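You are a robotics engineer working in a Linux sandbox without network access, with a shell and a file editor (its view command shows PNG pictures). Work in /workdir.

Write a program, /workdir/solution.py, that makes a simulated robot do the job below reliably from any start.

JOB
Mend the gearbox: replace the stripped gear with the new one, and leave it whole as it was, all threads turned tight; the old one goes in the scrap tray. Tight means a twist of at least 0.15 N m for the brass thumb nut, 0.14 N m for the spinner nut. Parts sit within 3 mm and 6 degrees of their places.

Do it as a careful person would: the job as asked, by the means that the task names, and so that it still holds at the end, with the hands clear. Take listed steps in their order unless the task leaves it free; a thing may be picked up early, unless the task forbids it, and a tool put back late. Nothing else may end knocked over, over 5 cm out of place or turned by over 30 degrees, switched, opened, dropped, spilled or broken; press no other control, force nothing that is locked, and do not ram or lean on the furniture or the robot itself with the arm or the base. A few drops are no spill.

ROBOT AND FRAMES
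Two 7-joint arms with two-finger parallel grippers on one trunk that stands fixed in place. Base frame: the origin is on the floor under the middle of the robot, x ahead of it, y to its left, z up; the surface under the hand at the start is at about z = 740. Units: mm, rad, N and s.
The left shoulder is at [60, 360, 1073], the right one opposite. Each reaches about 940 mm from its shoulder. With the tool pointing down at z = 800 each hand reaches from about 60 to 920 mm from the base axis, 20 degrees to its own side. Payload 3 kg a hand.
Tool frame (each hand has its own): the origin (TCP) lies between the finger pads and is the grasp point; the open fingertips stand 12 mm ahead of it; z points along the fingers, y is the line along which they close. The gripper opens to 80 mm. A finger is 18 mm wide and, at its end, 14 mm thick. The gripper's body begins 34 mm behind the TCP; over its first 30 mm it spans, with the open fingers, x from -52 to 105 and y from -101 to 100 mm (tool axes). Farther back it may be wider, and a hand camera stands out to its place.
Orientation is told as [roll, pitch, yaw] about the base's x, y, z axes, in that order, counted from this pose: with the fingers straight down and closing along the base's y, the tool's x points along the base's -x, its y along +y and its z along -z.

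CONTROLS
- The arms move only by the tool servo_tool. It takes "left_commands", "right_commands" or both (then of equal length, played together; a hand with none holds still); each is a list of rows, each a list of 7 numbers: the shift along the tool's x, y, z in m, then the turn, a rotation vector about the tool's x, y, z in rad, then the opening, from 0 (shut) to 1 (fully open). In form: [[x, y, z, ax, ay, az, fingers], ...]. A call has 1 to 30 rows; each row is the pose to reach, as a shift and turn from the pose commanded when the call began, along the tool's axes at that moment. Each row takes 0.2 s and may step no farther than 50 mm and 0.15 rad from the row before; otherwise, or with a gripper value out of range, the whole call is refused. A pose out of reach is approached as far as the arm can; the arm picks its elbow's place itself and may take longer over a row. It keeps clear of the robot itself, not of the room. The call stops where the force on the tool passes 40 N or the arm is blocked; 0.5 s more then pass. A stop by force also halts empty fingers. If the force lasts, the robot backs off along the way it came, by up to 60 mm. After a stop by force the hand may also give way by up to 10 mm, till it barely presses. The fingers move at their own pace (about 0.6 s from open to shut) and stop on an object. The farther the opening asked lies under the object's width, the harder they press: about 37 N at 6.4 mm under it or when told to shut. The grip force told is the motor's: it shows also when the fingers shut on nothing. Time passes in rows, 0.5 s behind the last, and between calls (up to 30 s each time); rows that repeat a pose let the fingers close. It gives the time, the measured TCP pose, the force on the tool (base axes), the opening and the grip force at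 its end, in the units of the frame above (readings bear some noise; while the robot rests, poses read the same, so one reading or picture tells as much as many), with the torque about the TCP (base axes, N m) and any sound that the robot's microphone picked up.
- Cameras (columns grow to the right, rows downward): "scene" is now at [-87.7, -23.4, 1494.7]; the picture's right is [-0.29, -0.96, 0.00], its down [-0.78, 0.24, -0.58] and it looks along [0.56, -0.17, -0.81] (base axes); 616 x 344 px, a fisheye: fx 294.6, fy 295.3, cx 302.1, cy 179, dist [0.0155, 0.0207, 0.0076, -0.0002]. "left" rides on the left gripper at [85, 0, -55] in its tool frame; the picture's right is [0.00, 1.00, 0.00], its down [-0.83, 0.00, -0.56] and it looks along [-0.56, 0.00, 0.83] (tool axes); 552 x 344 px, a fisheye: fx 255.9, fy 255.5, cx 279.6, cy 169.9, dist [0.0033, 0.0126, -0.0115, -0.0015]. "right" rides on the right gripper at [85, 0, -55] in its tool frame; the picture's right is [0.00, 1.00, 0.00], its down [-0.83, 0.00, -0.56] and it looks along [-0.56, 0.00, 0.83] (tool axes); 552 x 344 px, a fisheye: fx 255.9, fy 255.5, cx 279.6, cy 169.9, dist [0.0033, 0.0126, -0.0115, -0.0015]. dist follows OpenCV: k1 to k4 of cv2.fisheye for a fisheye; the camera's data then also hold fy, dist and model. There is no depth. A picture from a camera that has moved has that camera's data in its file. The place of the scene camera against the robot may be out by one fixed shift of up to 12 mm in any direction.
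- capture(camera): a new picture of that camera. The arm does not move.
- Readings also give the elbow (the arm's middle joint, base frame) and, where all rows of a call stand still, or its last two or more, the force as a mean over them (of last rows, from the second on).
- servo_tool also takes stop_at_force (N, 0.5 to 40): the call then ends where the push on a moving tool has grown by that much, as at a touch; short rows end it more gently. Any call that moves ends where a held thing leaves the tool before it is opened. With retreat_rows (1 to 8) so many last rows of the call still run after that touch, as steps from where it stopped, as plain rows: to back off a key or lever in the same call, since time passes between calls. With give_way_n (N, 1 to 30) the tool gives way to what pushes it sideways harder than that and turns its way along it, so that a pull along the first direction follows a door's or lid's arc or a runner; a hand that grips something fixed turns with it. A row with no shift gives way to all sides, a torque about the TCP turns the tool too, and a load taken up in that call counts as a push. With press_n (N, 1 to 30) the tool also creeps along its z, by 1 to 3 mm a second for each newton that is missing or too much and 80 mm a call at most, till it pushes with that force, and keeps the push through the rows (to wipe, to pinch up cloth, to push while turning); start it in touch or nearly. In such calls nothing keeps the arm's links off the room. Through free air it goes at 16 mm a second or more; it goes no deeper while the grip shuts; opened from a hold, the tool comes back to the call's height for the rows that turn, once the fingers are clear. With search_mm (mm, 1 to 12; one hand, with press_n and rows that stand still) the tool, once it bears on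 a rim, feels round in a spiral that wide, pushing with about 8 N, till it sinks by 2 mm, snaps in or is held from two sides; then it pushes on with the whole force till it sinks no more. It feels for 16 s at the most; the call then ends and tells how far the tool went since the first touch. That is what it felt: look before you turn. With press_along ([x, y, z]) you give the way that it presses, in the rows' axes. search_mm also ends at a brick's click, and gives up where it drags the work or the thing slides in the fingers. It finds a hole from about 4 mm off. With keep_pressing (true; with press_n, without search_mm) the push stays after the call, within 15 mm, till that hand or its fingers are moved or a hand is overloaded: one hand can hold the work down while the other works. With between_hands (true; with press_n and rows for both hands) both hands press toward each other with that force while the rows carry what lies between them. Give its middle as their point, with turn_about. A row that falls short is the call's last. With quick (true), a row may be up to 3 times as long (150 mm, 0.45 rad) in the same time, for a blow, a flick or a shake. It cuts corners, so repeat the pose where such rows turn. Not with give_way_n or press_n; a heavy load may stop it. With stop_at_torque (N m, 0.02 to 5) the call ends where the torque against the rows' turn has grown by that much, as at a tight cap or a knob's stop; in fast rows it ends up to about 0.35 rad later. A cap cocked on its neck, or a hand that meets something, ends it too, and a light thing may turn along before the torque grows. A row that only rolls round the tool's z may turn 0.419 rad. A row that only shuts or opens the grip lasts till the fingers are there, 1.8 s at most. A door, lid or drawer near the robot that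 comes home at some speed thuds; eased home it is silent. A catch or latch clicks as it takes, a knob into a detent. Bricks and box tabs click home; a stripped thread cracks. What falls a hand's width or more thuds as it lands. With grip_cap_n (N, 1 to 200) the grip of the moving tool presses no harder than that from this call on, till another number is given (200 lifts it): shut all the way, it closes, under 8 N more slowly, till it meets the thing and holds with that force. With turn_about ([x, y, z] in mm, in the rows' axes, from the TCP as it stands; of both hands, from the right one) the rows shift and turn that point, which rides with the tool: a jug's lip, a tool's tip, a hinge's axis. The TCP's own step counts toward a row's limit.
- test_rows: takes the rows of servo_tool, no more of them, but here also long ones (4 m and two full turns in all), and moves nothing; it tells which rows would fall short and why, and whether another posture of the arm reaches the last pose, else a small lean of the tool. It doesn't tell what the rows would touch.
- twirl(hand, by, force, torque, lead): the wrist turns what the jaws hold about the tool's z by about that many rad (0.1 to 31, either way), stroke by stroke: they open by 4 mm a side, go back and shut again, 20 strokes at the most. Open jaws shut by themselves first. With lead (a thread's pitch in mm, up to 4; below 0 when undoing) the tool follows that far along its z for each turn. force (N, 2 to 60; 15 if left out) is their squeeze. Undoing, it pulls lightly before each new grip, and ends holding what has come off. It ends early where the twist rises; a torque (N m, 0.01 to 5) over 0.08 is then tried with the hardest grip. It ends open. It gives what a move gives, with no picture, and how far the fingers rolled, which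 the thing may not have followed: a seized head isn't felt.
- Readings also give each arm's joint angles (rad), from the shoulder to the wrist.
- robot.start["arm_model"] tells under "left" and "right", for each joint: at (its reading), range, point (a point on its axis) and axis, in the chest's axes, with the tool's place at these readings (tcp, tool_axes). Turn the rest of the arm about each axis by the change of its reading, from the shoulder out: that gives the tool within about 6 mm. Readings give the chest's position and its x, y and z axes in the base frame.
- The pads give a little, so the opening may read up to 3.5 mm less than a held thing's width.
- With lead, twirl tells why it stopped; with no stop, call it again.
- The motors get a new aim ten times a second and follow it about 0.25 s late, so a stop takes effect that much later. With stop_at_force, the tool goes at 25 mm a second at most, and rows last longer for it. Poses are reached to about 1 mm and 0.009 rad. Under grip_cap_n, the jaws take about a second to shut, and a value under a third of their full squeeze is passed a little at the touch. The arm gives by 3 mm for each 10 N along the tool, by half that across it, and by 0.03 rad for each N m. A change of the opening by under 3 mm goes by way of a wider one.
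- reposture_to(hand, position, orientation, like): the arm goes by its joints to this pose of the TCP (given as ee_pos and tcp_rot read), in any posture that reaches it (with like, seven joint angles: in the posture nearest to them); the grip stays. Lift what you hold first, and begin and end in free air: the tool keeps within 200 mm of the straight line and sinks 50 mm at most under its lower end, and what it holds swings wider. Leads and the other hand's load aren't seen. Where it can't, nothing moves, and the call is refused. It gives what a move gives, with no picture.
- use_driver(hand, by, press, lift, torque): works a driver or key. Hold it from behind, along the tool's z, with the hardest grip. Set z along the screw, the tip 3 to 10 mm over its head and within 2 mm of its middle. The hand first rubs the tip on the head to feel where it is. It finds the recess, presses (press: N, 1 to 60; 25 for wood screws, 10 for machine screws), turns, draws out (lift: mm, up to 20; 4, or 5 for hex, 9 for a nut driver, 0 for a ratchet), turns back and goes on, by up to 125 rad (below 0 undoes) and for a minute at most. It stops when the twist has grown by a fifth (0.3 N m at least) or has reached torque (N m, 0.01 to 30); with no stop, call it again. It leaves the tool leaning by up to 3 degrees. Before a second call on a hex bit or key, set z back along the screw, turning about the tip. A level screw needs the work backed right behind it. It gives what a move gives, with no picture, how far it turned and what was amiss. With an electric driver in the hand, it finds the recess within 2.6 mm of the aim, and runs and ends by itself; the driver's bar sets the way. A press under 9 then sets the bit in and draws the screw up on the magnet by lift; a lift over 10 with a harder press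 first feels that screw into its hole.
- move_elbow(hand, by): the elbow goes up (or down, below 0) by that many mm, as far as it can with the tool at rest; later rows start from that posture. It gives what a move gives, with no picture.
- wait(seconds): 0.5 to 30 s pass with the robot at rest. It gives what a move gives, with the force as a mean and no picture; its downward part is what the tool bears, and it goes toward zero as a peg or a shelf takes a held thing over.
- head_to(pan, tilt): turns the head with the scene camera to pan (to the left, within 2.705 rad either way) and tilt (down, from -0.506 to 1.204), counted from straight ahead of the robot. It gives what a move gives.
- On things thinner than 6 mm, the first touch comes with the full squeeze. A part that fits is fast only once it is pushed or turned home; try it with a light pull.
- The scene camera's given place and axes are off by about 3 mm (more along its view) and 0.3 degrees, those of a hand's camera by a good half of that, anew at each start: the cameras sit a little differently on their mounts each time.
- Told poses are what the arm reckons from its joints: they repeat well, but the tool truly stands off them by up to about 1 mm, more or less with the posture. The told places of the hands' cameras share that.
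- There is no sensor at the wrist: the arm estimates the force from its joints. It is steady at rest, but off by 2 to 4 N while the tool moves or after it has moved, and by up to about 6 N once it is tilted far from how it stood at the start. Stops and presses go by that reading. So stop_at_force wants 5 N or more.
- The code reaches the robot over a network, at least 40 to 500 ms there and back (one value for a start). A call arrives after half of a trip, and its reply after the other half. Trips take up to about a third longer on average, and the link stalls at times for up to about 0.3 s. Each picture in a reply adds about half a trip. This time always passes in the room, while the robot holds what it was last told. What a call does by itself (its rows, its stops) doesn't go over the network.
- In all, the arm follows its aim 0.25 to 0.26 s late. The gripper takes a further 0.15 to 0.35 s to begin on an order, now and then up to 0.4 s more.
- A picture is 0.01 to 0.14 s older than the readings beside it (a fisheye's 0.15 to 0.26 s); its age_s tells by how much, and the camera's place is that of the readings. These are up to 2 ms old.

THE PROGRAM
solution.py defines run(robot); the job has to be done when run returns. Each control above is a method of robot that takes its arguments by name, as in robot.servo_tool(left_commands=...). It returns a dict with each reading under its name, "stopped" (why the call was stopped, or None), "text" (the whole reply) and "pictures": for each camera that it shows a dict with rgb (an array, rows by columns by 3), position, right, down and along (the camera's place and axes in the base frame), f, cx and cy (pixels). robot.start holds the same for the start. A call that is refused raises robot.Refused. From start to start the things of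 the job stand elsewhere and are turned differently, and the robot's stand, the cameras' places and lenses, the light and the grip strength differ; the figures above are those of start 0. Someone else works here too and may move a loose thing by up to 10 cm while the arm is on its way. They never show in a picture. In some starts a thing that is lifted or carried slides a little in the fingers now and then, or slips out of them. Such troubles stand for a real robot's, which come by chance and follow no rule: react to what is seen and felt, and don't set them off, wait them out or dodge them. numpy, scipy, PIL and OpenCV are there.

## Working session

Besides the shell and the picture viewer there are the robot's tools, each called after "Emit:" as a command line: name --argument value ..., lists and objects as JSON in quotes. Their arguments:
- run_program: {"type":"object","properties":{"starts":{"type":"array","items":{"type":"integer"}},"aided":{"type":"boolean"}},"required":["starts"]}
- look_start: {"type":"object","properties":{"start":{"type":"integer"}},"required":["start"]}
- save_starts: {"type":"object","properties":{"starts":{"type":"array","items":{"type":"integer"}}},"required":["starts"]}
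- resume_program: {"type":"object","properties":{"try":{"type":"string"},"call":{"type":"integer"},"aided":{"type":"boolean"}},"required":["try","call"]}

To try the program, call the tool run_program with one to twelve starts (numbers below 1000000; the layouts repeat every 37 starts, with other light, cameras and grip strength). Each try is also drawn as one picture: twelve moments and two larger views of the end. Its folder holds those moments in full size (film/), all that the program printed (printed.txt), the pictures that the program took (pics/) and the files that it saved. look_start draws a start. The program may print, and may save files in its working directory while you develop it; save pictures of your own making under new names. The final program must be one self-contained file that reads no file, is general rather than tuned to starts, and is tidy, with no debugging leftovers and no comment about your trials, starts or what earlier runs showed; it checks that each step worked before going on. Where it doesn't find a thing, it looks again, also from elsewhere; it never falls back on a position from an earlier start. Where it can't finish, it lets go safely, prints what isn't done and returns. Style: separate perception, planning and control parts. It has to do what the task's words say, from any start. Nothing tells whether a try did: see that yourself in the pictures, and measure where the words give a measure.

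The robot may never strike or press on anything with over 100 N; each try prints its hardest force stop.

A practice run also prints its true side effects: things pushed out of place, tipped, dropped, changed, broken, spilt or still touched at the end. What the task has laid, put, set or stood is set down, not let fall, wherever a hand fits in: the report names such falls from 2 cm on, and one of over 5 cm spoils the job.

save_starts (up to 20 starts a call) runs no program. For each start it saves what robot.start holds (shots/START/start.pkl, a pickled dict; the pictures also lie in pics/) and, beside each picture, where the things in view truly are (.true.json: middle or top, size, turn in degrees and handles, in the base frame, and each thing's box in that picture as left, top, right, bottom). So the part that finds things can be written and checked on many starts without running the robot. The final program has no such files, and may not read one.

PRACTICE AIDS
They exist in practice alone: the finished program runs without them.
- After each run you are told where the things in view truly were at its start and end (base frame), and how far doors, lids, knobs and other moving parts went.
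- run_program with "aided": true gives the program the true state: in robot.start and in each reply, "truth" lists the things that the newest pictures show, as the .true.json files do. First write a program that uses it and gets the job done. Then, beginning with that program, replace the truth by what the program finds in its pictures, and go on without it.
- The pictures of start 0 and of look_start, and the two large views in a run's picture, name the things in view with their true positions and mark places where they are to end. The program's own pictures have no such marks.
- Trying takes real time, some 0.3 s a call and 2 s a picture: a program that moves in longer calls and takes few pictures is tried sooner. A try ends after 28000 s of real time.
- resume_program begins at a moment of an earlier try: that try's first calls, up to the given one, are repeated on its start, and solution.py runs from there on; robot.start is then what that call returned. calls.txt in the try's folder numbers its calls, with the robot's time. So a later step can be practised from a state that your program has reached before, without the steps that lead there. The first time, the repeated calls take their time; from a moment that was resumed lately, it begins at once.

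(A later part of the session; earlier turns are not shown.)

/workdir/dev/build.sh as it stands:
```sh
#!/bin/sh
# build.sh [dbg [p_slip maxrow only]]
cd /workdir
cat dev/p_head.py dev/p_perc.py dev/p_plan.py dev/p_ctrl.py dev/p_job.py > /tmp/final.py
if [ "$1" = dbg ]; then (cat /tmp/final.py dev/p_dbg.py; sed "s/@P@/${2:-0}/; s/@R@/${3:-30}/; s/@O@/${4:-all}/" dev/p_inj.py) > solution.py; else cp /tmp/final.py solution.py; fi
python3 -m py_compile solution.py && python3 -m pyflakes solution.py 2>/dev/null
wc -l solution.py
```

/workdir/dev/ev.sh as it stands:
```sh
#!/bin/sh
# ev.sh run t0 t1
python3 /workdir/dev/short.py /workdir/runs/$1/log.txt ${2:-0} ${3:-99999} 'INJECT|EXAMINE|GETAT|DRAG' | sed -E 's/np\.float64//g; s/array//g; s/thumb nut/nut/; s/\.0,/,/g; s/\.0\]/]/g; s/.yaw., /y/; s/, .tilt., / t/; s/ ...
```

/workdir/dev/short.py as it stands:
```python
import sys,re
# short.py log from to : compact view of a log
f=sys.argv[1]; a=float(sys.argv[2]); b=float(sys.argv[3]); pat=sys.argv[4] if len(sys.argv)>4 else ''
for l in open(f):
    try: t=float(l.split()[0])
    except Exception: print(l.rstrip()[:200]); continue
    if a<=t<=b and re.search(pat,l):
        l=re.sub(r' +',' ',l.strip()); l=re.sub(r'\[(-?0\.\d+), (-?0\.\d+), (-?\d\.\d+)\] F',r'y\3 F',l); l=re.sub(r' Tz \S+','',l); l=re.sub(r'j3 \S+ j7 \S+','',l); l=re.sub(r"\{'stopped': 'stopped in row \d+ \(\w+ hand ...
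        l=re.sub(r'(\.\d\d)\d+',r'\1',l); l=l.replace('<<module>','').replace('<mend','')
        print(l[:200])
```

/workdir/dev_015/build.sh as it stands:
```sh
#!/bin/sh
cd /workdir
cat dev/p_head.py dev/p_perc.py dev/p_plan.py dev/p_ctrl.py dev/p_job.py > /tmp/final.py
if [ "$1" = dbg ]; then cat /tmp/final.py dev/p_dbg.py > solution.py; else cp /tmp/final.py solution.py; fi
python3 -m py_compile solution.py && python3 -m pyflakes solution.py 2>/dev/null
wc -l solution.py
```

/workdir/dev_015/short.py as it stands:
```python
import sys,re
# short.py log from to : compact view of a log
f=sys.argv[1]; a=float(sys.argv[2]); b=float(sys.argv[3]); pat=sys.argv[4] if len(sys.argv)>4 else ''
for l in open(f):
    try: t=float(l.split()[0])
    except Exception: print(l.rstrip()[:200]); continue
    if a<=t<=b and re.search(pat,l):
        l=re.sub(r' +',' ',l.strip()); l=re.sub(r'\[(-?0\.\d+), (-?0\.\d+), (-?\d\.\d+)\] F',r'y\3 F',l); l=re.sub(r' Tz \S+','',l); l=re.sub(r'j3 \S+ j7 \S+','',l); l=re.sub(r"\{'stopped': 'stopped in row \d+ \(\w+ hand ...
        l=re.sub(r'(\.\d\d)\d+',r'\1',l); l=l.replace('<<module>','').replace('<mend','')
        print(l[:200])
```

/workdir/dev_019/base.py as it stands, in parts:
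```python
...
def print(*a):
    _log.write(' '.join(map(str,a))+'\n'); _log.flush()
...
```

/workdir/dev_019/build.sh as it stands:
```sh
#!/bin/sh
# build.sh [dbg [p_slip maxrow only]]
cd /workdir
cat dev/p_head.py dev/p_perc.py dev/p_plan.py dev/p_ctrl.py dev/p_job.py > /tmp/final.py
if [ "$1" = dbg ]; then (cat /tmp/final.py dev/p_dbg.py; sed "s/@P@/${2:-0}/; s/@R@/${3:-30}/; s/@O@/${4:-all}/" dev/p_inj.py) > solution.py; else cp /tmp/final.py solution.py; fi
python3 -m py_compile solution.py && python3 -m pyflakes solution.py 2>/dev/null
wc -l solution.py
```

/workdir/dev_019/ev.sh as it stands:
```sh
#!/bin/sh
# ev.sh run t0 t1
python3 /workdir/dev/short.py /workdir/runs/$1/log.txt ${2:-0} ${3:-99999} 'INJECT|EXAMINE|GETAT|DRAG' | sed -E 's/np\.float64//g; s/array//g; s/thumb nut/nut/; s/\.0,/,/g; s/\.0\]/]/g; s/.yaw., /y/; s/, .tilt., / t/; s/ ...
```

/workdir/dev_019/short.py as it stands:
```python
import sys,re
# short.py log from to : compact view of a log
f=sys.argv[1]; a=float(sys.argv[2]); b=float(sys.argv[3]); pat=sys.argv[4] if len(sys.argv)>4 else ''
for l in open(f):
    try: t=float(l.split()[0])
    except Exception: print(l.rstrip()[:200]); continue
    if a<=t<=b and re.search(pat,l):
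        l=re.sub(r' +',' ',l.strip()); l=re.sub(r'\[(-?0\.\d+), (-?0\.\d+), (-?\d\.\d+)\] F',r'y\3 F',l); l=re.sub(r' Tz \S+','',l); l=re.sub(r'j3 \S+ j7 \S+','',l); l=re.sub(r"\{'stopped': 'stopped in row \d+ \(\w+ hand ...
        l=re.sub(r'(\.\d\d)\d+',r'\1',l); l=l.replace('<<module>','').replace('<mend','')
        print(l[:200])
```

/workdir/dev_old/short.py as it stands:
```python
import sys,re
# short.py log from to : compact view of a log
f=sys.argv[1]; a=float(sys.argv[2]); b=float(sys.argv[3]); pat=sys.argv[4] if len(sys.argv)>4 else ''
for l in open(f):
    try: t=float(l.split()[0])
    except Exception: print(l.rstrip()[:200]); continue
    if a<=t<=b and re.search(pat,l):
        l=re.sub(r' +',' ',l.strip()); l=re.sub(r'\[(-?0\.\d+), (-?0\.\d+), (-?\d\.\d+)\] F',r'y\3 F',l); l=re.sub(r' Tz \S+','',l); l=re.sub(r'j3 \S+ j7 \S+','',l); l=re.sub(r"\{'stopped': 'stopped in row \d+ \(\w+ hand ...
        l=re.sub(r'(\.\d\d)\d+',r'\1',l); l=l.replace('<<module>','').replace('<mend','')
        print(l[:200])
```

View /workdir/v/a.png

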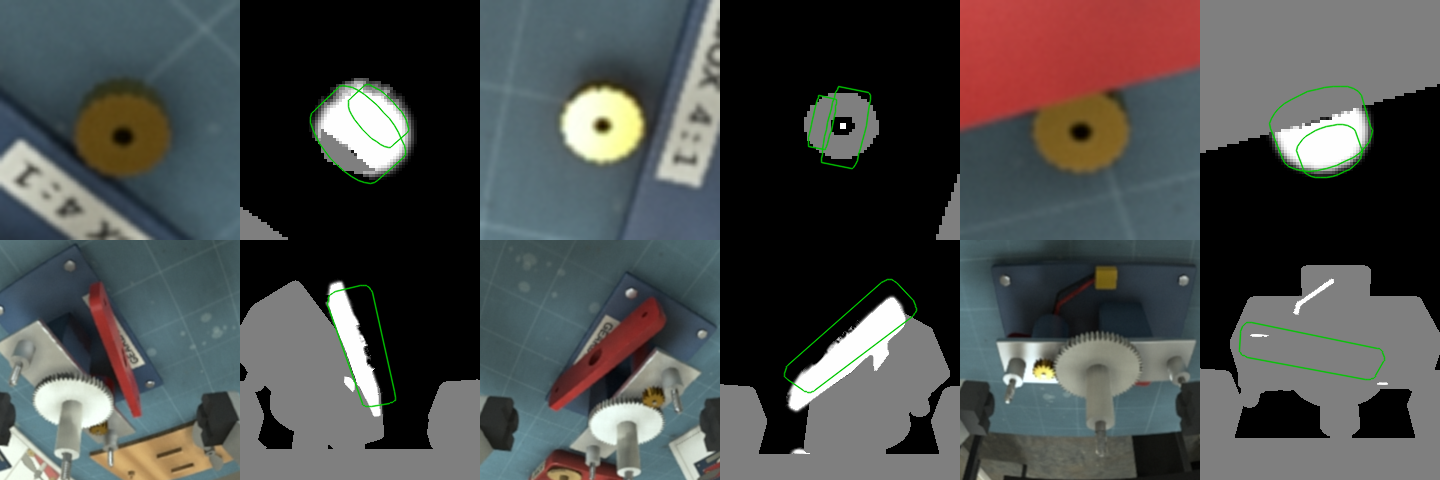

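```bash
cd /workdir; for d in runs/015_start{13,23,40} runs/018_start{13,23,26,41,43,5}; do grep -B3 "left the tool" $d/log.txt | grep -v capture | python3 -c "
import sys,re
for l in sys.stdin:
    if l.startswith('--'): print(); continue
    m=re.search(r'^\s*(\S+) #\d+ (\S+) . \[([^\]]*)\] \[[^\]]*, (\S+)\].* w (\S+)',l); r=re.search(r'row (\d+)',l)
    if m: print(m.group(1),m.group(2)[:18],[round(float(v)) for v in m.group(3).split()],'w',m.group(5),'row %s'%r.group(1) if r else '',end=' | ')
print()"; done
```

```text
691.1 grip<pick_up<take [678, 307, 764] w 21.8  | 694.1 grip<pick_up<take [678, 307, 764] w 21.8  | 695.4 fly<rise<pick_up [678, 308, 789] w 22.9  | 696.6 fly<rise<travel [678, 306, 794] w 0.0 row 3 | 
248.1 unscrew<detach<str [800, 256, 854] w 21.6  | 249.5 fly<rise<unscrew [800, 256, 871] w 21.6  | 251.0 fly<rise<travel [800, 256, 928] w 21.6  | 253.7 fly<travel<put_awa [696, 480, 928] w 0.0 row 9 | 
391.2 fly<travel<free_pl [615, 75, 928] w 14.4  | 393.3 fly<travel<set_dow [615, 75, 823] w 14.8  | 394.6 feel_down<set_down [615, 75, 816] w 0.0 row 4 | 
420.1 feel_down<pick_up< [615, 73, 778] w 30.0  | 421.4 grip<pick_up<take [615, 73, 778] w 15.6  | 422.6 fly<rise<pick_up [615, 73, 803] w 0.0  | 423.6 fly<rise<travel [615, 73, 806] w 0.0 row 2 | 
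211.6 unscrew<detach<tak [800, 156, 850] w 21.5  | 216.3 grip<unscrew<detac [801, 156, 851] w 21.8  | 219.4 unscrew<detach<tak [800, 156, 854] w 21.8  | 222.7 carry<hover<lay_on [664, 102, 804] w 0.0 row 13 | 
850.9 feel_down<pick_up< [795, 351, 770] w 49.6  | 852.0 feel_down<pick_up< [795, 351, 768] w 49.6  | 853.8 grip<pick_up<take [795, 351, 768] w 35.1  | 855.9 carry<slide_on<att [752, 267, 802] w 0.0 row 7 | 
547.4 feel_down<pick_up< [675, 52, 778] w 30.4  | 548.8 grip<pick_up<take [675, 52, 778] w 15.3  | 552.3 grip<pick_up<take [675, 52, 778] w 15.3  | 556.6 carry<slide_on<att [714, 199, 852] w 0.0 row 18 | 
616.1 feel_down<pick_up< [657, 198, 778] w 30.4  | 617.6 grip<pick_up<take [656, 198, 778] w 15.5  | 620.8 grip<pick_up<take [657, 198, 779] w 15.5  | 623.0 carry<slide_on<att [662, 199, 828] w 0.0 row 7 | 
496.8 feel_down<pick_up< [687, 58, 778] w 30.2  | 498.2 grip<pick_up<take [687, 58, 778] w 14.6  | 501.7 grip<pick_up<take [687, 58, 778] w 14.6  | 504.9 carry<slide_on<att [664, 150, 827] w 0.0 row 12 | 
655.2 feel_down<pick_up< [674, 474, 764] w 36.7  | 656.6 grip<pick_up<take [674, 474, 764] w 21.6  | 660.1 grip<pick_up<take [674, 474, 763] w 21.6  | 664.2 carry<start_thread [663, 150, 806] w 0.0 row 16 | 
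903.7 feel_down<pick_up< [688, 466, 765] w 32.0  | 904.9 feel_down<pick_up< [688, 466, 761] w 32.0  | 906.3 grip<pick_up<take [688, 466, 762] w 17.0  | 911.6 carry<slide_on<att [750, 199, 895] w 0.0 row 20 | 
409.8 feel_down<close_on [749, 151, 846] w 30.0  | 411.3 grip<close_on<deta [750, 151, 846] w 14.6  | 414.4 detach<take<scrap [749, 150, 908] w 14.6  | 417.8 carry<hover<lay_on [621, 137, 827] w 0.0 row 12 | 
314.1 unscrew<detach<tak [750, 42, 849] w 21.8  | 319.1 grip<unscrew<detac [751, 43, 849] w 21.8  | 322.2 unscrew<detach<tak [751, 42, 852] w 21.8  | 327.0 carry<hover<lay_on [620, 219, 802] w 0.0 row 21 | 
477.1 feel_down<close_on [750, 61, 832] w 49.6  | 478.8 grip<close_on<deta [750, 61, 832] w 35.1  | 481.1 detach<take<strip [750, 61, 880] w 35.1  | 483.4 carry<hover<lay_on [651, 88, 862] w 0.0 row 8 | 
```

```bash
cd /workdir; sh dev/build.sh dbg 0.6 26
```

```text
1744 solution.py
```

Emit:
run_program --starts '[0,1,3,4,7,9,10,11,14,16,19,22]' --aided true

```text
start 0: the program ran to its end; ended at 293 s after 134 calls; force stops 0; side effects: none; picture: runs/020_start0/film.png
truly, at the start (base frame, mm): new gear middle [609.0, 88.0, 763.0], turned 159.0 degrees; gear guard middle [750.0, 100.0, 826.0], turned -90.0 degrees; slow flyer propeller middle [750.0, 100.0, 859.0], turned -90.0 degrees; brass thumb nut middle [750.0, 156.0, 837.0], turned -90.0 degrees; brass thumb nut middle [750.0, 44.0, 837.0], turned -90.0 degrees; spinner nut middle [750.0, 100.0, 880.0], turned -90.0 degrees; stripped gear middle [750.0, 100.0, 831.0], turned -90.0 degrees; scrap tray top [703.0, -136.0, 744.0], turned 118.0 degrees; drive parts board middle [730.0, 365.0, 752.0], turned -90.0 degrees; scrap tray middle [703.0, -136.0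, 754.0], turned 118.0 degrees
truly, at the end (base frame, mm): new gear middle [608.0, 87.0, 763.0], turned 158.0 degrees; gear guard middle [750.0, 100.0, 826.0], turned -90.0 degrees; slow flyer propeller middle [688.0, 219.0, 750.0], turned -80.0 degrees; brass thumb nut middle [750.0, 156.0, 837.0], turned -90.0 degrees; brass thumb nut middle [750.0, 44.0, 837.0], turned -90.0 degrees; spinner nut middle [630.0, 365.0, 765.0], turned 139.0 degrees; stripped gear middle [750.0, 100.0, 831.0], turned -90.0 degrees; scrap tray top [703.0, -136.0, 744.0], turned 118.0 degrees; quad propeller middle [656.0, -460.0, 763.0], turned -90.0 degrees; quad propeller middle [712.0, -460.0, 763.0], turned -90.0 degrees
the spinner nut slipped out of the fingers; trying again
the fingers did not close on the spinner nut; trying again
the propeller slipped out of the fingers; trying again
Stopped: there is no free place for the propeller.
Not done: take off the propeller; take off the first thumb nut; take off the second thumb nut; take off the guard; put the stripped gear in the scrap tray; fit the new gear; fit the guard; fit the first thumb nut; fit the second thumb nut; fit the propeller; fit the spinner nut; see that the stripped gear is still in the tray.

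start 1: the program ran to its end; ended at 1745 s after 789 calls; force stops 0; side effects: none; picture: runs/020_start1/film.png
truly, at the start (base frame, mm): new gear middle [672.0, 103.0, 763.0], turned -45.0 degrees; gear guard middle [750.0, 250.0, 826.0], turned -90.0 degrees; slow flyer propeller middle [750.0, 250.0, 859.0], turned -90.0 degrees; brass thumb nut middle [750.0, 306.0, 837.0], turned -90.0 degrees; brass thumb nut middle [750.0, 194.0, 837.0], turned -90.0 degrees; spinner nut middle [750.0, 250.0, 880.0], turned -90.0 degrees; stripped gear middle [750.0, 250.0, 831.0], turned -90.0 degrees; scrap tray top [810.0, -5.0, 744.0], turned -90.0 degrees; quad propeller middle [656.0, -310.0, 763.0], turned -90.0 degrees; quad propeller middle [712.0, -310.0, 763.0], turned -90.0 degrees; quad propeller middle [768.0, -310.0, 763.0], turned -90.0 degrees; propeller board middle [740.0, -310.0, 752.0], turned -90.0 degrees; scrap tray middle [810.0, -5.0, 754.0], turned -90.0 degrees; quad propeller middle [824.0, -310.0, 763.0], turned -90.0 degrees; drive parts board middle [730.0, 515.0, 752.0], turned -90.0 degrees
truly, at the end (base frame, mm): new gear middle [750.0, 250.0, 831.0], turned 105.0 degrees; gear guard middle [750.0, 249.0, 826.0], turned -90.0 degrees; slow flyer propeller middle [750.0, 250.0, 859.0], turned -91.0 degrees; brass thumb nut middle [750.0, 306.0, 837.0], turned -50.0 degrees; brass thumb nut middle [750.0, 194.0, 837.0], turned 129.0 degrees; spinner nut middle [750.0, 250.0, 881.0], turned 159.0 degrees; stripped gear middle [796.0, -6.0, 767.0], turned -106.0 degrees; scrap tray top [810.0, -5.0, 744.0], turned -90.0 degrees; quad propeller middle [656.0, -310.0, 763.0], turned -90.0 degrees
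the first thumb nut slipped out of the fingers; trying again
the first thumb nut slipped out of the fingers; trying again
the guard slipped out of the fingers; trying again
the fingers did not close on the guard; trying again
the stripped gear slipped out of the fingers; trying again
the fingers did not close on the stripped gear; trying again
the new gear slipped out of the fingers; trying again
the fingers did not close on the new gear; trying again
the first thumb nut slipped out of the fingers; trying again
the fingers did not close on the first thumb nut; trying again
the second thumb nut slipped out of the fingers; trying again
the fingers did not close on the second thumb nut; trying again
the propeller slipped out of the fingers; trying again
the propeller slipped out of the fingers; trying again
The gearbox is mended and the stripped gear is in the scrap tray.

start 3: the program ran to its end; ended at 1138 s after 581 calls; force stops 0; side effects: none; picture: runs/020_start3/film.png
truly, at the start (base frame, mm): new gear middle [648.0, 177.0, 763.0], turned -72.0 degrees; gear guard middle [750.0, 100.0, 826.0], turned -90.0 degrees; slow flyer propeller middle [750.0, 100.0, 859.0], turned -90.0 degrees; brass thumb nut middle [750.0, 156.0, 837.0], turned -90.0 degrees; brass thumb nut middle [750.0, 44.0, 837.0], turned -90.0 degrees; spinner nut middle [750.0, 100.0, 880.0], turned -90.0 degrees; stripped gear middle [750.0, 100.0, 831.0], turned -90.0 degrees; scrap tray top [810.0, -155.0, 744.0], turned -90.0 degrees; quad propeller middle [656.0, -460.0, 763.0], turned -90.0 degrees; quad propeller middle [712.0, -460.0, 763.0], turned -90.0 degrees; scrap tray middle [810.0, -155.0, 754.0], turned -90.0 degrees; quad propeller middle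 [768.0, -460.0, 763.0], turned -90.0 degrees; propeller board middle [740.0, -460.0, 752.0], turned -90.0 degrees; drive parts board middle [730.0, 365.0, 752.0], turned -90.0 degrees; quad propeller middle [824.0, -460.0, 763.0], turned -90.0 degrees
truly, at the end (base frame, mm): new gear middle [750.0, 100.0, 831.0], turned -31.0 degrees; gear guard middle [717.0, 346.0, 758.0], turned -90.0 degrees; slow flyer propeller middle [689.0, 365.0, 754.0], turned -91.0 degrees; brass thumb nut middle [625.0, 425.0, 756.0], turned 31.0 degrees; brass thumb nut middle [624.0, 305.0, 756.0], turned -48.0 degrees; spinner nut middle [627.0, 365.0, 765.0], turned 165.0 degrees; stripped gear middle [810.0, -155.0, 767.0], turned -119.0 degrees; scrap tray top [810.0, -155.0, 744.0], turned -90.0 degrees; quad propeller middle [656.0, -460.0, 763.0], turned -90.0 degrees; quad propeller middle [712.0, -460.0, 763.0], turned -90.0 degrees
the first thumb nut slipped out of the fingers; trying again
the fingers did not close on the first thumb nut; trying again
the first thumb nut slipped out of the fingers; trying again
the second thumb nut slipped out of the fingers; trying again
the new gear slipped out of the fingers; trying again
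the fingers did not close on the new gear; trying again
the guard slipped out of the fingers; trying again
the guard slipped out of the fingers; trying again
the fingers did not close on the guard; trying again
the guard slipped out of the fingers; trying again
the guard slipped out of the fingers; trying again
the fingers did not close on the guard; trying again
the guard slipped out of the fingers; trying again
the fingers did not close on the guard; trying again
Stopped: neither hand can get at the guard.
Not done: fit the guard; fit the first thumb nut; fit the second thumb nut; fit the propeller; fit the spinner nut; see that the stripped gear is still in the tray.

start 4: the program ran to its end; ended at 1387 s after 584 calls; force stops 0; side effects: none; picture: runs/020_start4/film.png
truly, at the start (base frame, mm): new gear middle [686.0, -99.0, 763.0], turned 107.0 degrees; gear guard middle [750.0, 200.0, 826.0], turned -90.0 degrees; slow flyer propeller middle [750.0, 200.0, 859.0], turned -90.0 degrees; brass thumb nut middle [750.0, 256.0, 837.0], turned -90.0 degrees; brass thumb nut middle [750.0, 144.0, 837.0], turned -90.0 degrees; spinner nut middle [750.0, 200.0, 880.0], turned -90.0 degrees; stripped gear middle [750.0, 200.0, 831.0], turned -90.0 degrees; scrap tray top [810.0, -55.0, 744.0], turned -90.0 degrees; quad propeller middle [656.0, -360.0, 763.0], turned -90.0 degrees; quad propeller middle [712.0, -360.0, 763.0], turned -90.0 degrees; quad propeller middle [768.0, -360.0, 763.0], turned -90.0 degrees; propeller board middle [740.0, -360.0, 752.0], turned -90.0 degrees; quad propeller middle [824.0, -360.0, 763.0], turned -90.0 degrees; scrap tray middle [810.0, -55.0, 754.0], turned -90.0 degrees
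truly, at the end (base frame, mm): new gear middle [750.0, 199.0, 831.0], turned -146.0 degrees; gear guard middle [750.0, 199.0, 826.0], turned -90.0 degrees; slow flyer propeller middle [750.0, 199.0, 859.0], turned -91.0 degrees; brass thumb nut middle [750.0, 256.0, 837.0], turned -157.0 degrees; brass thumb nut middle [750.0, 144.0, 837.0], turned -64.0 degrees; spinner nut middle [750.0, 200.0, 881.0], turned 165.0 degrees; stripped gear middle [799.0, -82.0, 767.0], turned -122.0 degrees; scrap tray top [810.0, -55.0, 744.0], turned -90.0 degrees; quad propeller middle [656.0, -360.0, 763.0], turned -90.0 degrees
the second thumb nut slipped out of the fingers; trying again
the second thumb nut slipped out of the fingers; trying again
the guard slipped out of the fingers; trying again
neither hand can get at the guard; leaving it until the gearbox is bare
the fingers did not close on the new gear; trying again
the second thumb nut slipped out of the fingers; trying again
the fingers did not close on the second thumb nut; trying again
the propeller slipped out of the fingers; trying again
the fingers did not close on the propeller; trying again
The gearbox is mended and the stripped gear is in the scrap tray.

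start 7: the program ran to its end; ended at 1081 s after 478 calls; force stops 0; side effects: none; picture: runs/020_start7/film.png
truly, at the start (base frame, mm): new gear middle [626.0, 93.0, 763.0], turned 25.0 degrees; gear guard middle [750.0, 150.0, 826.0], turned -90.0 degrees; slow flyer propeller middle [750.0, 150.0, 859.0], turned -90.0 degrees; brass thumb nut middle [750.0, 206.0, 837.0], turned -90.0 degrees; brass thumb nut middle [750.0, 94.0, 837.0], turned -90.0 degrees; spinner nut middle [750.0, 150.0, 880.0], turned -90.0 degrees; stripped gear middle [750.0, 150.0, 831.0], turned -90.0 degrees; scrap tray top [810.0, -105.0, 744.0], turned -90.0 degrees; quad propeller middle [656.0, -410.0, 763.0], turned -90.0 degrees; drive parts board middle [730.0, 415.0, 752.0], turned -90.0 degrees; scrap tray middle [810.0, -105.0, 754.0], turned -90.0 degrees; quad propeller middle [712.0, -410.0, 763.0], turned -90.0 degrees
truly, at the end (base frame, mm): new gear middle [750.0, 149.0, 831.0], turned 63.0 degrees; gear guard middle [750.0, 149.0, 826.0], turned -90.0 degrees; slow flyer propeller middle [618.0, 173.0, 745.0], turned -91.0 degrees; brass thumb nut middle [750.0, 206.0, 837.0], turned -179.0 degrees; brass thumb nut middle [750.0, 94.0, 837.0], turned 11.0 degrees; spinner nut middle [625.0, 414.0, 765.0], turned 10.0 degrees; stripped gear middle [809.0, -105.0, 767.0], turned -114.0 degrees; scrap tray top [810.0, -105.0, 744.0], turned -90.0 degrees; quad propeller middle [656.0, -410.0, 763.0], turned -90.0 degrees; quad propeller middle [712.0, -410.0, 763.0], turned -90.0 degrees
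the propeller slipped out of the fingers; trying again
the first thumb nut slipped out of the fingers; trying again
the second thumb nut slipped out of the fingers; trying again
the guard slipped out of the fingers; trying again
the second thumb nut slipped out of the fingers; trying again
the fingers did not close on the second thumb nut; trying again
the propeller slipped out of the fingers; trying again
the fingers did not close on the propeller; trying again
Stopped: there is no free place for the propeller.
Not done: fit the propeller; fit the spinner nut; see that the stripped gear is still in the tray.

start 9: the program ran to its end; ended at 1309 s after 678 calls; force stops 0; side effects: none; picture: runs/020_start9/film.png
truly, at the start (base frame, mm): new gear middle [638.0, 216.0, 763.0], turned 152.0 degrees; gear guard middle [750.0, 100.0, 826.0], turned -90.0 degrees; slow flyer propeller middle [750.0, 100.0, 859.0], turned -90.0 degrees; brass thumb nut middle [750.0, 156.0, 837.0], turned -90.0 degrees; brass thumb nut middle [750.0, 44.0, 837.0], turned -90.0 degrees; spinner nut middle [750.0, 100.0, 880.0], turned -90.0 degrees; stripped gear middle [750.0, 100.0, 831.0], turned -90.0 degrees; scrap tray top [746.0, -102.0, 744.0], turned -166.0 degrees; scrap tray middle [746.0, -102.0, 754.0], turned -166.0 degrees; quad propeller middle [656.0, -460.0, 763.0], turned -90.0 degrees; quad propeller middle [712.0, -460.0, 763.0], turned -90.0 degrees; quad propeller middle [768.0, -460.0, 763.0], turned -90.0 degrees; propeller board middle [740.0, -460.0, 752.0], turned -90.0 degrees; drive parts board middle [730.0, 365.0, 752.0], turned -90.0 degrees
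truly, at the end (base frame, mm): new gear middle [750.0, 100.0, 831.0], turned 92.0 degrees; gear guard middle [618.0, 183.0, 744.0], turned -90.0 degrees; slow flyer propeller middle [689.0, 364.0, 754.0], turned -91.0 degrees; brass thumb nut middle [626.0, 425.0, 756.0], turned 53.0 degrees; brass thumb nut middle [625.0, 305.0, 756.0], turned -89.0 degrees; spinner nut middle [631.0, 365.0, 765.0], turned 82.0 degrees; stripped gear middle [746.0, -103.0, 767.0], turned -114.0 degrees; scrap tray top [746.0, -102.0, 744.0], turned -166.0 degrees; quad propeller middle [656.0, -460.0, 763.0], turned -90.0 degrees; quad propeller middle [712.0, -460.0, 763.0], turned -90.0 degrees
the spinner nut slipped out of the fingers; trying again
the fingers did not close on the spinner nut; trying again
the spinner nut slipped out of the fingers; trying again
the fingers did not close on the spinner nut; trying again
the spinner nut slipped out of the fingers; trying again
the left hand was stopped: it fell short; trying again
the second thumb nut slipped out of the fingers; trying again
the second thumb nut slipped out of the fingers; trying again
the guard slipped out of the fingers; trying again
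the new gear slipped out of the fingers; trying again
the fingers did not close on the new gear; trying again
the new gear slipped out of the fingers; trying again
the new gear slipped out of the fingers; trying again
the fingers did not close on the new gear; trying again
the new gear slipped out of the fingers; trying again
the fingers did not close on the new gear; trying again
the guard slipped out of the fingers; trying again
the fingers did not close on the guard; trying again
Stopped: there is no free place for the guard.
Not done: fit the guard; fit the first thumb nut; fit the second thumb nut; fit the propeller; fit the spinner nut; see that the stripped gear is still in the tray.

start 10: the program ran to its end; ended at 1415 s after 727 calls; force stops 0; side effects: none; picture: runs/020_start10/film.png
truly, at the start (base frame, mm): new gear middle [764.0, -35.0, 763.0], turned -43.0 degrees; gear guard middle [750.0, 250.0, 826.0], turned -90.0 degrees; slow flyer propeller middle [750.0, 250.0, 859.0], turned -90.0 degrees; brass thumb nut middle [750.0, 306.0, 837.0], turned -90.0 degrees; brass thumb nut middle [750.0, 194.0, 837.0], turned -90.0 degrees; spinner nut middle [750.0, 250.0, 880.0], turned -90.0 degrees; stripped gear middle [750.0, 250.0, 831.0], turned -90.0 degrees; scrap tray top [629.0, 121.0, 744.0], turned 115.0 degrees; scrap tray middle [629.0, 121.0, 754.0], turned 115.0 degrees
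truly, at the end (base frame, mm): new gear middle [750.0, 250.0, 831.0], turned -117.0 degrees; gear guard middle [680.0, 243.0, 750.0], turned -61.0 degrees; slow flyer propeller middle [691.0, 514.0, 754.0], turned -91.0 degrees; brass thumb nut middle [627.0, 574.0, 756.0], turned 24.0 degrees; brass thumb nut middle [625.0, 455.0, 756.0], turned 51.0 degrees; spinner nut middle [632.0, 515.0, 765.0], turned 11.0 degrees; stripped gear middle [667.0, 111.0, 761.0], turned -159.0 degrees; scrap tray top [629.0, 121.0, 744.0], turned 115.0 degrees; quad propeller middle [656.0, -310.0, 763.0], turned -90.0 degrees
the spinner nut slipped out of the fingers; trying again
the spinner nut slipped out of the fingers; trying again
the spinner nut slipped out of the fingers; trying again
the propeller slipped out of the fingers; trying again
the first thumb nut slipped out of the fingers; trying again
the stripped gear slipped out of the fingers; trying again
the new gear slipped out of the fingers; trying again
the new gear slipped out of the fingers; trying again
the new gear slipped out of the fingers; trying again
the new gear slipped out of the fingers; trying again
the fingers did not close on the new gear; trying again
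the guard slipped out of the fingers; trying again
the fingers did not close on the guard; trying again
the fingers did not close on the guard; trying again
the fingers did not close on the guard; trying again
the fingers did not close on the guard; trying again
the fingers did not close on the guard; trying again
the fingers did not close on the guard; trying again
the fingers did not close on the guard; trying again
the fingers did not close on the guard; trying again
the guard slipped out of the fingers; trying again
the fingers did not close on the guard; trying again
Stopped: neither hand can get at the guard.
Not done: fit the guard; fit the first thumb nut; fit the second thumb nut; fit the propeller; fit the spinner nut; see that the stripped gear is still in the tray.

start 11: the program ran to its end; ended at 237 s after 109 calls; force stops 0; side effects: none; picture: runs/020_start11/film.png
truly, at the start (base frame, mm): new gear middle [617.0, 183.0, 763.0], turned -119.0 degrees; gear guard middle [750.0, 200.0, 826.0], turned -90.0 degrees; slow flyer propeller middle [750.0, 200.0, 859.0], turned -90.0 degrees; brass thumb nut middle [750.0, 256.0, 837.0], turned -90.0 degrees; brass thumb nut middle [750.0, 144.0, 837.0], turned -90.0 degrees; spinner nut middle [750.0, 200.0, 880.0], turned -90.0 degrees; stripped gear middle [750.0, 200.0, 831.0], turned -90.0 degrees; scrap tray top [810.0, -55.0, 744.0], turned -90.0 degrees; scrap tray middle [810.0, -55.0, 754.0], turned -90.0 degrees; quad propeller middle [656.0, -360.0, 763.0], turned -90.0 degrees; quad propeller middle [712.0, -360.0, 763.0], turned -90.0 degrees
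truly, at the end (base frame, mm): new gear middle [617.0, 183.0, 763.0], turned -119.0 degrees; gear guard middle [750.0, 200.0, 826.0], turned -90.0 degrees; slow flyer propeller middle [646.0, 234.0, 746.0], turned -47.0 degrees; brass thumb nut middle [750.0, 256.0, 837.0], turned -90.0 degrees; brass thumb nut middle [750.0, 144.0, 837.0], turned -90.0 degrees; spinner nut middle [629.0, 465.0, 765.0], turned 10.0 degrees; stripped gear middle [750.0, 200.0, 831.0], turned -90.0 degrees; scrap tray top [810.0, -55.0, 744.0], turned -90.0 degrees; quad propeller middle [656.0, -360.0, 763.0], turned -90.0 degrees
the spinner nut does not come to rest as it should; trying again
the spinner nut slipped out of the fingers; trying again
the propeller slipped out of the fingers; trying again
the fingers did not close on the propeller; trying again
Stopped: there is no free place for the propeller.
Not done: take off the propeller; take off the first thumb nut; take off the second thumb nut; take off the guard; put the stripped gear in the scrap tray; fit the new gear; fit the guard; fit the first thumb nut; fit the second thumb nut; fit the propeller; fit the spinner nut; see that the stripped gear is still in the tray.

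start 14: the program ran to its end; ended at 1280 s after 609 calls; force stops 0; side effects: none; picture: runs/020_start14/film.png
truly, at the start (base frame, mm): new gear middle [651.0, -54.0, 763.0], turned 32.0 degrees; gear guard middle [750.0, 150.0, 826.0], turned -90.0 degrees; slow flyer propeller middle [750.0, 150.0, 859.0], turned -90.0 degrees; brass thumb nut middle [750.0, 206.0, 837.0], turned -90.0 degrees; brass thumb nut middle [750.0, 94.0, 837.0], turned -90.0 degrees; spinner nut middle [750.0, 150.0, 880.0], turned -90.0 degrees; stripped gear middle [750.0, 150.0, 831.0], turned -90.0 degrees; scrap tray top [810.0, -105.0, 744.0], turned -90.0 degrees; quad propeller middle [656.0, -410.0, 763.0], turned -90.0 degrees; quad propeller middle [712.0, -410.0, 763.0], turned -90.0 degrees
truly, at the end (base frame, mm): new gear middle [750.0, 149.0, 831.0], turned 140.0 degrees; gear guard middle [750.0, 150.0, 826.0], turned -90.0 degrees; slow flyer propeller middle [750.0, 149.0, 859.0], turned -91.0 degrees; brass thumb nut middle [750.0, 206.0, 837.0], turned -156.0 degrees; brass thumb nut middle [750.0, 94.0, 837.0], turned -99.0 degrees; spinner nut middle [750.0, 150.0, 881.0], turned 166.0 degrees; stripped gear middle [811.0, -106.0, 767.0], turned -117.0 degrees; scrap tray top [810.0, -105.0, 744.0], turned -90.0 degrees; quad propeller middle [656.0, -410.0, 763.0], turned -90.0 degrees; quad propeller middle [712.0, -410.0, 763.0], turned -90.0 degrees
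the propeller slipped out of the fingers; trying again
the second thumb nut slipped out of the fingers; trying again
the second thumb nut slipped out of the fingers; trying again
the guard slipped out of the fingers; trying again
the fingers did not close on the guard; trying again
the new gear slipped out of the fingers; trying again
the fingers did not close on the new gear; trying again
the guard slipped out of the fingers; trying again
the propeller slipped out of the fingers; trying again
The gearbox is mended and the stripped gear is in the scrap tray.

start 16: the program ran to its end; ended at 1588 s after 740 calls; force stops 0; side effects: none; picture: runs/020_start16/film.png
truly, at the start (base frame, mm): new gear middle [651.0, -37.0, 763.0], turned 129.0 degrees; gear guard middle [750.0, 100.0, 826.0], turned -90.0 degrees; slow flyer propeller middle [750.0, 100.0, 859.0], turned -90.0 degrees; brass thumb nut middle [750.0, 156.0, 837.0], turned -90.0 degrees; brass thumb nut middle [750.0, 44.0, 837.0], turned -90.0 degrees; spinner nut middle [750.0, 100.0, 880.0], turned -90.0 degrees; stripped gear middle [750.0, 100.0, 831.0], turned -90.0 degrees; scrap tray top [810.0, -155.0, 744.0], turned -90.0 degrees; drive parts board middle [730.0, 365.0, 752.0], turned -90.0 degrees
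truly, at the end (base frame, mm): new gear middle [750.0, 100.0, 831.0], turned -135.0 degrees; gear guard middle [750.0, 100.0, 826.0], turned -90.0 degrees; slow flyer propeller middle [626.0, 150.0, 745.0], turned -90.0 degrees; brass thumb nut middle [750.0, 156.0, 837.0], turned 101.0 degrees; brass thumb nut middle [750.0, 44.0, 837.0], turned 173.0 degrees; spinner nut middle [628.0, 365.0, 765.0], turned 73.0 degrees; stripped gear middle [810.0, -155.0, 767.0], turned -114.0 degrees; scrap tray top [810.0, -155.0, 744.0], turned -90.0 degrees; quad propeller middle [656.0, -460.0, 763.0], turned -90.0 degrees; quad propeller middle [712.0, -460.0, 763.0], turned -90.0 degrees
the spinner nut slipped out of the fingers; trying again
the fingers did not close on the spinner nut; trying again
the spinner nut slipped out of the fingers; trying again
the spinner nut slipped out of the fingers; trying again
the fingers did not close on the spinner nut; trying again
the second thumb nut slipped out of the fingers; trying again
the second thumb nut slipped out of the fingers; trying again
the stripped gear slipped out of the fingers; trying again
the fingers did not close on the stripped gear; trying again
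the guard slipped out of the fingers; trying again
the fingers did not close on the guard; trying again
the first thumb nut slipped out of the fingers; trying again
the fingers did not close on the first thumb nut; trying again
the first thumb nut slipped out of the fingers; trying again
the fingers did not close on the first thumb nut; trying again
the second thumb nut slipped out of the fingers; trying again
the fingers did not close on the second thumb nut; trying again
the propeller slipped out of the fingers; trying again
the fingers did not close on the propeller; trying again
Stopped: there is no free place for the propeller.
Not done: fit the propeller; fit the spinner nut; see that the stripped gear is still in the tray.

start 19: the program ran to its end; ended at 1442 s after 667 calls; force stops 1, the hardest at 40 N; side effects: none; picture: runs/020_start19/film.png
truly, at the start (base frame, mm): new gear middle [673.0, 215.0, 763.0], turned 135.0 degrees; gear guard middle [750.0, 100.0, 826.0], turned -90.0 degrees; slow flyer propeller middle [750.0, 100.0, 859.0], turned -90.0 degrees; brass thumb nut middle [750.0, 156.0, 837.0], turned -90.0 degrees; brass thumb nut middle [750.0, 44.0, 837.0], turned -90.0 degrees; spinner nut middle [750.0, 100.0, 880.0], turned -90.0 degrees; stripped gear middle [750.0, 100.0, 831.0], turned -90.0 degrees; scrap tray top [810.0, -155.0, 744.0], turned -90.0 degrees; scrap tray middle [810.0, -155.0, 754.0], turned -90.0 degrees; quad propeller middle [656.0, -460.0, 763.0], turned -90.0 degrees; quad propeller middle [712.0, -460.0, 763.0], turned -90.0 degrees; quad propeller middle [768.0, -460.0, 763.0], turned -90.0 degrees; propeller board middle [740.0, -460.0, 752.0], turned -90.0 degrees;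 quad propeller middle [824.0, -460.0, 763.0], turned -90.0 degrees
truly, at the end (base frame, mm): new gear middle [750.0, 100.0, 831.0], turned -158.0 degrees; gear guard middle [750.0, 100.0, 826.0], turned -91.0 degrees; slow flyer propeller middle [750.0, 99.0, 859.0], turned -91.0 degrees; brass thumb nut middle [750.0, 156.0, 837.0], turned -85.0 degrees; brass thumb nut middle [750.0, 44.0, 837.0], turned 7.0 degrees; spinner nut middle [750.0, 100.0, 880.0], turned 18.0 degrees; stripped gear middle [811.0, -157.0, 767.0], turned -119.0 degrees; scrap tray top [810.0, -155.0, 744.0], turned -90.0 degrees; quad propeller middle [656.0, -460.0, 763.0], turned -90.0 degrees; quad propeller middle [712.0, -460.0, 763.0], turned -90.0 degrees
the first thumb nut slipped out of the fingers; trying again
the second thumb nut slipped out of the fingers; trying again
the guard slipped out of the fingers; trying again
the stripped gear slipped out of the fingers; trying again
the fingers did not close on the stripped gear; trying again
the spinner nut slipped out of the fingers; trying again
the fingers did not close on the spinner nut; trying again
the spinner nut slipped out of the fingers; trying again
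the fingers did not close on the spinner nut; trying again
the spinner nut slipped out of the fingers; trying again
the fingers did not close on the spinner nut; trying again
The gearbox is mended and the stripped gear is in the scrap tray.

start 22: the program ran to its end; ended at 2223 s after 967 calls; force stops 0; side effects: none; picture: runs/020_start22/film.png
truly, at the start (base frame, mm): new gear middle [639.0, 167.0, 763.0], turned -61.0 degrees; gear guard middle [750.0, 250.0, 826.0], turned -90.0 degrees; slow flyer propeller middle [750.0, 250.0, 859.0], turned -90.0 degrees; brass thumb nut middle [750.0, 306.0, 837.0], turned -90.0 degrees; brass thumb nut middle [750.0, 194.0, 837.0], turned -90.0 degrees; spinner nut middle [750.0, 250.0, 880.0], turned -90.0 degrees; stripped gear middle [750.0, 250.0, 831.0], turned -90.0 degrees; scrap tray top [810.0, -5.0, 744.0], turned -90.0 degrees; quad propeller middle [656.0, -310.0, 763.0], turned -90.0 degrees; quad propeller middle [712.0, -310.0, 763.0], turned -90.0 degrees; scrap tray middle [810.0, -5.0, 754.0], turned -90.0 degrees; quad propeller middle [768.0, -310.0, 763.0], turned -90.0 degrees; propeller board middle [740.0, -310.0, 752.0], turned -90.0 degrees; quad propeller middle [824.0, -310.0, 763.0], turned -90.0 degrees; drive parts board middle [730.0, 515.0, 752.0], turned -90.0 degrees
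truly, at the end (base frame, mm): new gear middle [750.0, 250.0, 831.0], turned 123.0 degrees; gear guard middle [750.0, 249.0, 826.0], turned -89.0 degrees; slow flyer propeller middle [750.0, 250.0, 859.0], turned -90.0 degrees; brass thumb nut middle [750.0, 306.0, 837.0], turned -60.0 degrees; brass thumb nut middle [750.0, 194.0, 837.0], turned -100.0 degrees; spinner nut middle [750.0, 250.0, 881.0], turned 163.0 degrees; stripped gear middle [799.0, -7.0, 767.0], turned -107.0 degrees; scrap tray top [810.0, -5.0, 744.0], turned -90.0 degrees; quad propeller middle [656.0, -310.0, 763.0], turned -90.0 degrees
the first thumb nut slipped out of the fingers; trying again
the fingers did not close on the first thumb nut; trying again
the first thumb nut slipped out of the fingers; trying again
the guard slipped out of the fingers; trying again
the fingers did not close on the guard; trying again
the left hand was stopped: the held thing left the tool; trying again
the guard slipped out of the fingers; trying again
the new gear slipped out of the fingers; trying again
the fingers did not close on the new gear; trying again
the new gear slipped out of the fingers; trying again
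the guard slipped out of the fingers; trying again
the second thumb nut slipped out of the fingers; trying again
the fingers did not close on the second thumb nut; trying again
the second thumb nut slipped out of the fingers; trying again
the fingers did not close on the second thumb nut; trying again
the propeller slipped out of the fingers; trying again
the fingers did not close on the propeller; trying again
the propeller slipped out of the fingers; trying again
The gearbox is mended and the stripped gear is in the scrap tray.
```

```bash
cd /workdir; for s in 0 7 9 11 16; do echo "== $s"; sh dev/ev.sh 020_start$s | tail -n 4; python3 dev/short.py runs/020_start$s/log.txt 0 99999 'free_place' | tail -n 7 | grep -v capture | cut -c1-100; done
```

```text
== 0
215.6 GETAT spinner nut [568.5 194.2 740. ] lean 0 side 1 pitch 0
254.5 INJECT propeller [643.0 203.3 820. ] ['carry']
285.3 EXAMINE propeller [686.8 221.9 747. ] True [689.3 216.9 740. ] yaw -86 lean 0 TRUE ([688, 219, 750], y-80 t169)
285.3 GETAT propeller [689.3 216.9 740. ] lean 0 side 1 pitch -10
154.1 #62 travel<free_place<take r [571.3 194.4 927. ] y0.82 F [1.1, -0.4, 2.4] w 79.9 g0 
== 7
1015.5 GETAT propeller [687.1 416.7 749. ] lean 0 side 1 pitch 0
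1027.2 INJECT propeller [619.5 176.2 820. ] ['carry', 'slide_on']
1073.1 EXAMINE propeller [620.0 177.1 747. ] True [617.5 172.1 740. ] yaw -90 lean 0 TRUE ([618, 173, 745], y-91 t0)
1073.1 GETAT propeller [617.5 172.1 740. ] lean 0 side 1 pitch -37
536.9 #232 travel<free_place<take l [659.6 -31. 928.2] y-0.57 F [-0.3, -0.5, 1.9] w 50.3 g0 
== 9
1259.1 EXAMINE guard [645.4 215.2 747. ] True [647.1 210.0 740. ] yaw -89 lean 0 TRUE ([647, 212, 744], y-90 t0)
1277.6 DRAG Pose(pos=([647.1, 210.0, 760. ]), yaw=0, pitch=(0.0)) [618.9 181.7 760. ]
1301.0 EXAMINE guard [617.9 186.2 747. ] True [617.9 181.1 740. ] yaw -90 lean 0 TRUE ([618, 183, 744], y-90 t0)
1301.0 GETAT guard [617.9 181.1 740. ] lean 0 side -1 pitch -10 back
1037.6 #522 travel<free_place<take l [686.9 85.5 928.8] y2.86 F [-0.6, -1.2, -0.7] w 80.0 g0 
1042.9 #523 travel<free_place<take l [600.1 -15.3 927.9] y-0.60 F [-0.5, -0.8, -1.9] w 80.0 g0 
1095.1 #558 travel<free_place<take l [681.6 80.6 927.1] y2.85 F [-1.6, -0.5, -2.4] w 80.0 g0 
1100.1 #559 travel<free_place<take l [600.1 0.5 928.4] y-0.58 F [-0.2, -0.6, 0.4] w 80.0 g0 
== 11
142.8 GETAT spinner nut [623.9 462.0 749. ] lean 0 side 1 pitch 0
183.5 INJECT propeller [620.4 224.2 820. ] ['carry']
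229.4 EXAMINE propeller [646.2 241.2 747. ] True [646.2 233.7 740. ] yaw -53 lean 0 TRUE ([646, 234, 746], y-47 t177)
229.4 GETAT propeller [646.2 233.7 740. ] lean 0 lump side 1 pitch 0
== 16
1523.6 GETAT propeller [687.0 366.8 749. ] lean 0 side 1 pitch 0
1535.3 INJECT propeller [627.7 154.0 820. ] ['carry', 'slide_on']
1580.3 EXAMINE propeller [625.1 151.1 747. ] True [625.1 151.1 740. ] yaw -89 lean 0 TRUE ([626, 150, 745], y-90 t0)
1580.3 GETAT propeller [625.1 151.1 740. ] lean 0 lump side 1 pitch 0
691.3 #306 travel<free_place<take l [600.3 45.5 927.3] y-0.52 F [-0.1, -0.7, -0.7] w 30.0 g0 
693.6 #308 travel<free_place<take l [ 614.2 -149.5 927.9] y-0.74 F [1.2, 0.8, -2.7] w 30.0 g0 
1065.6 #512 travel<free_place<take l [627.4 241.4 928.1] y3.07 F [1.4, -0.4, -2.6] w 79.8 g0 
1070.8 #513 travel<free_place<take l [585. 195.4 927.9] y-0.3 F [2.6, 1.3, -3.2] w 79.8 g0 
```

```bash
cd /workdir; for s in 3 10; do echo "== $s"; sh dev/ev.sh 020_start$s | grep -i -E "guard|DRAG" | tail -n 26; done
```

```text
== 3
819.0 GETAT guard [745.0 387.5 757. ] lean 0 side 1 pitch 0
834.2 INJECT guard [750.1 56.0 876.8 ] ['slide_on']
870.2 GETAT guard [745.0 387.1 757. ] lean 0 side 1 pitch 0
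881.3 INJECT guard [705.2 269.4 804.2 ] ['carry', 'slide_on']
921.8 EXAMINE guard [700.3 300.2 747. ] True [698.6 301.9 755. ] yaw -91 lean 0 TRUE ([700, 300, 757], y-90 t8)
921.8 GETAT guard [698.6 301.9 755. ] lean 0 side 1 pitch 0
940.9 INJECT guard [750.1 56.0 857.8] ['slide_on']
975.6 GETAT guard [745.2 386.7 757. ] lean 0 side 1 pitch 0
1027.2 EXAMINE guard [785.9 358.6 747. ] False TRUE ([745, 381, 761], y-90 t0)
1051.8 EXAMINE guard [751.6 386.3 747. ] True [746.5 381.2 755. ] yaw -91 lean 0 TRUE ([745, 381, 761], y-90 t0)
1051.8 GETAT guard [746.5 381.2 755. ] lean 0 side 1 pitch 0
1106.1 EXAMINE guard [736.2 307.7 747. ] False TRUE ([717, 346, 758], y-90 t17)
1130.6 EXAMINE guard [722.5 348.6 747. ] True [717.4 345.1 749. ] yaw -90 lean 0 TRUE ([717, 346, 758], y-90 t17)
== 10
970.0 GETAT guard [745.2 537.5 757. ] lean 0 side 1 pitch 0
985.8 INJECT guard [750. 205.6 894.1] ['slide_on']
1020.8 EXAMINE guard [749.4 268.4 854. ] True [747.7 247.8 854. ] yaw -96 lean 0 TRUE ([750, 246, 855], y-90 t19)
1020.8 GETAT guard [747.7 247.8 854. ] lean 0 side 1 pitch 0
1056.6 EXAMINE guard [750.7 241.2 854. ] True [748.9 248.1 854. ] yaw -96 lean 0 TRUE ([750, 246, 855], y-90 t19)
1056.6 GETAT guard [748.9 248.1 854. ] lean 0 side 1 pitch 0
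1091.2 EXAMINE guard [750.7 241.2 854. ] True [747.3 246.3 854. ] yaw -96 lean 0 TRUE ([750, 246, 855], y-90 t19)
1091.2 GETAT guard [747.3 246.3 854. ] lean 0 side 1 pitch 0
1126.2 EXAMINE guard [750.6 241.3 854. ] True [748.9 248.2 854. ] yaw -94 lean 0 TRUE ([750, 246, 855], y-90 t19)
1126.2 GETAT guard [748.9 248.2 854. ] lean 0 side 1 pitch 0
1159.9 EXAMINE guard [750.7 240.7 854. ] True [747.2 247.6 854. ] yaw -97 lean 0 TRUE ([750, 246, 855], y-90 t19)
1159.9 GETAT guard [747.2 247.6 854. ] lean 0 side 1 pitch 0
1194.3 EXAMINE guard [750.8 241.3 854. ] True [749.1 248.1 854. ] yaw -96 lean 0 TRUE ([750, 246, 855], y-90 t19)
1194.3 GETAT guard [749.1 248.1 854. ] lean 0 side 1 pitch 0
1229.0 EXAMINE guard [750.6 240.9 854. ] True [748.9 249.5 854. ] yaw -96 lean 0 TRUE ([750, 246, 855], y-90 t19)
1229.0 GETAT guard [748.9 249.5 854. ] lean 0 side 1 pitch 0
1262.7 EXAMINE guard [740.2 230.3 811. ] True [755.7 232.0 837. ] yaw -98 lean 0 TRUE ([750, 246, 855], y-90 t19)
1262.7 GETAT guard [755.7 232.0 837. ] lean 0 side 1 pitch 0
1311.7 EXAMINE guard [668.4 -54.6 747. ] True [668.4 -58.1 740. ] yaw -83 lean 0 TRUE ([669, -58, 744], y-83 t0)
1311.7 GETAT guard [668.4 -58.1 740. ] lean 0 side 1 pitch 0
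1327.3 INJECT guard [722.4 214.7 896.7 ] ['carry', 'slide_on']
1370.0 EXAMINE guard [684.8 237. 747. ] True [684.8 235.2 749. ] yaw -59 lean 0 TRUE ([685, 238, 751], y-60 t7)
1386.5 DRAG Pose(pos=([682.7, 235.2, 770.3]), yaw=4.4e-16, pitch=(-0.1)) [604.9 313.0 770.3]
1410.5 EXAMINE guard [679.0 242.7 747. ] True [682.4 244.4 740. ] yaw -58 lean 0 TRUE ([680, 243, 750], y-61 t7)
```

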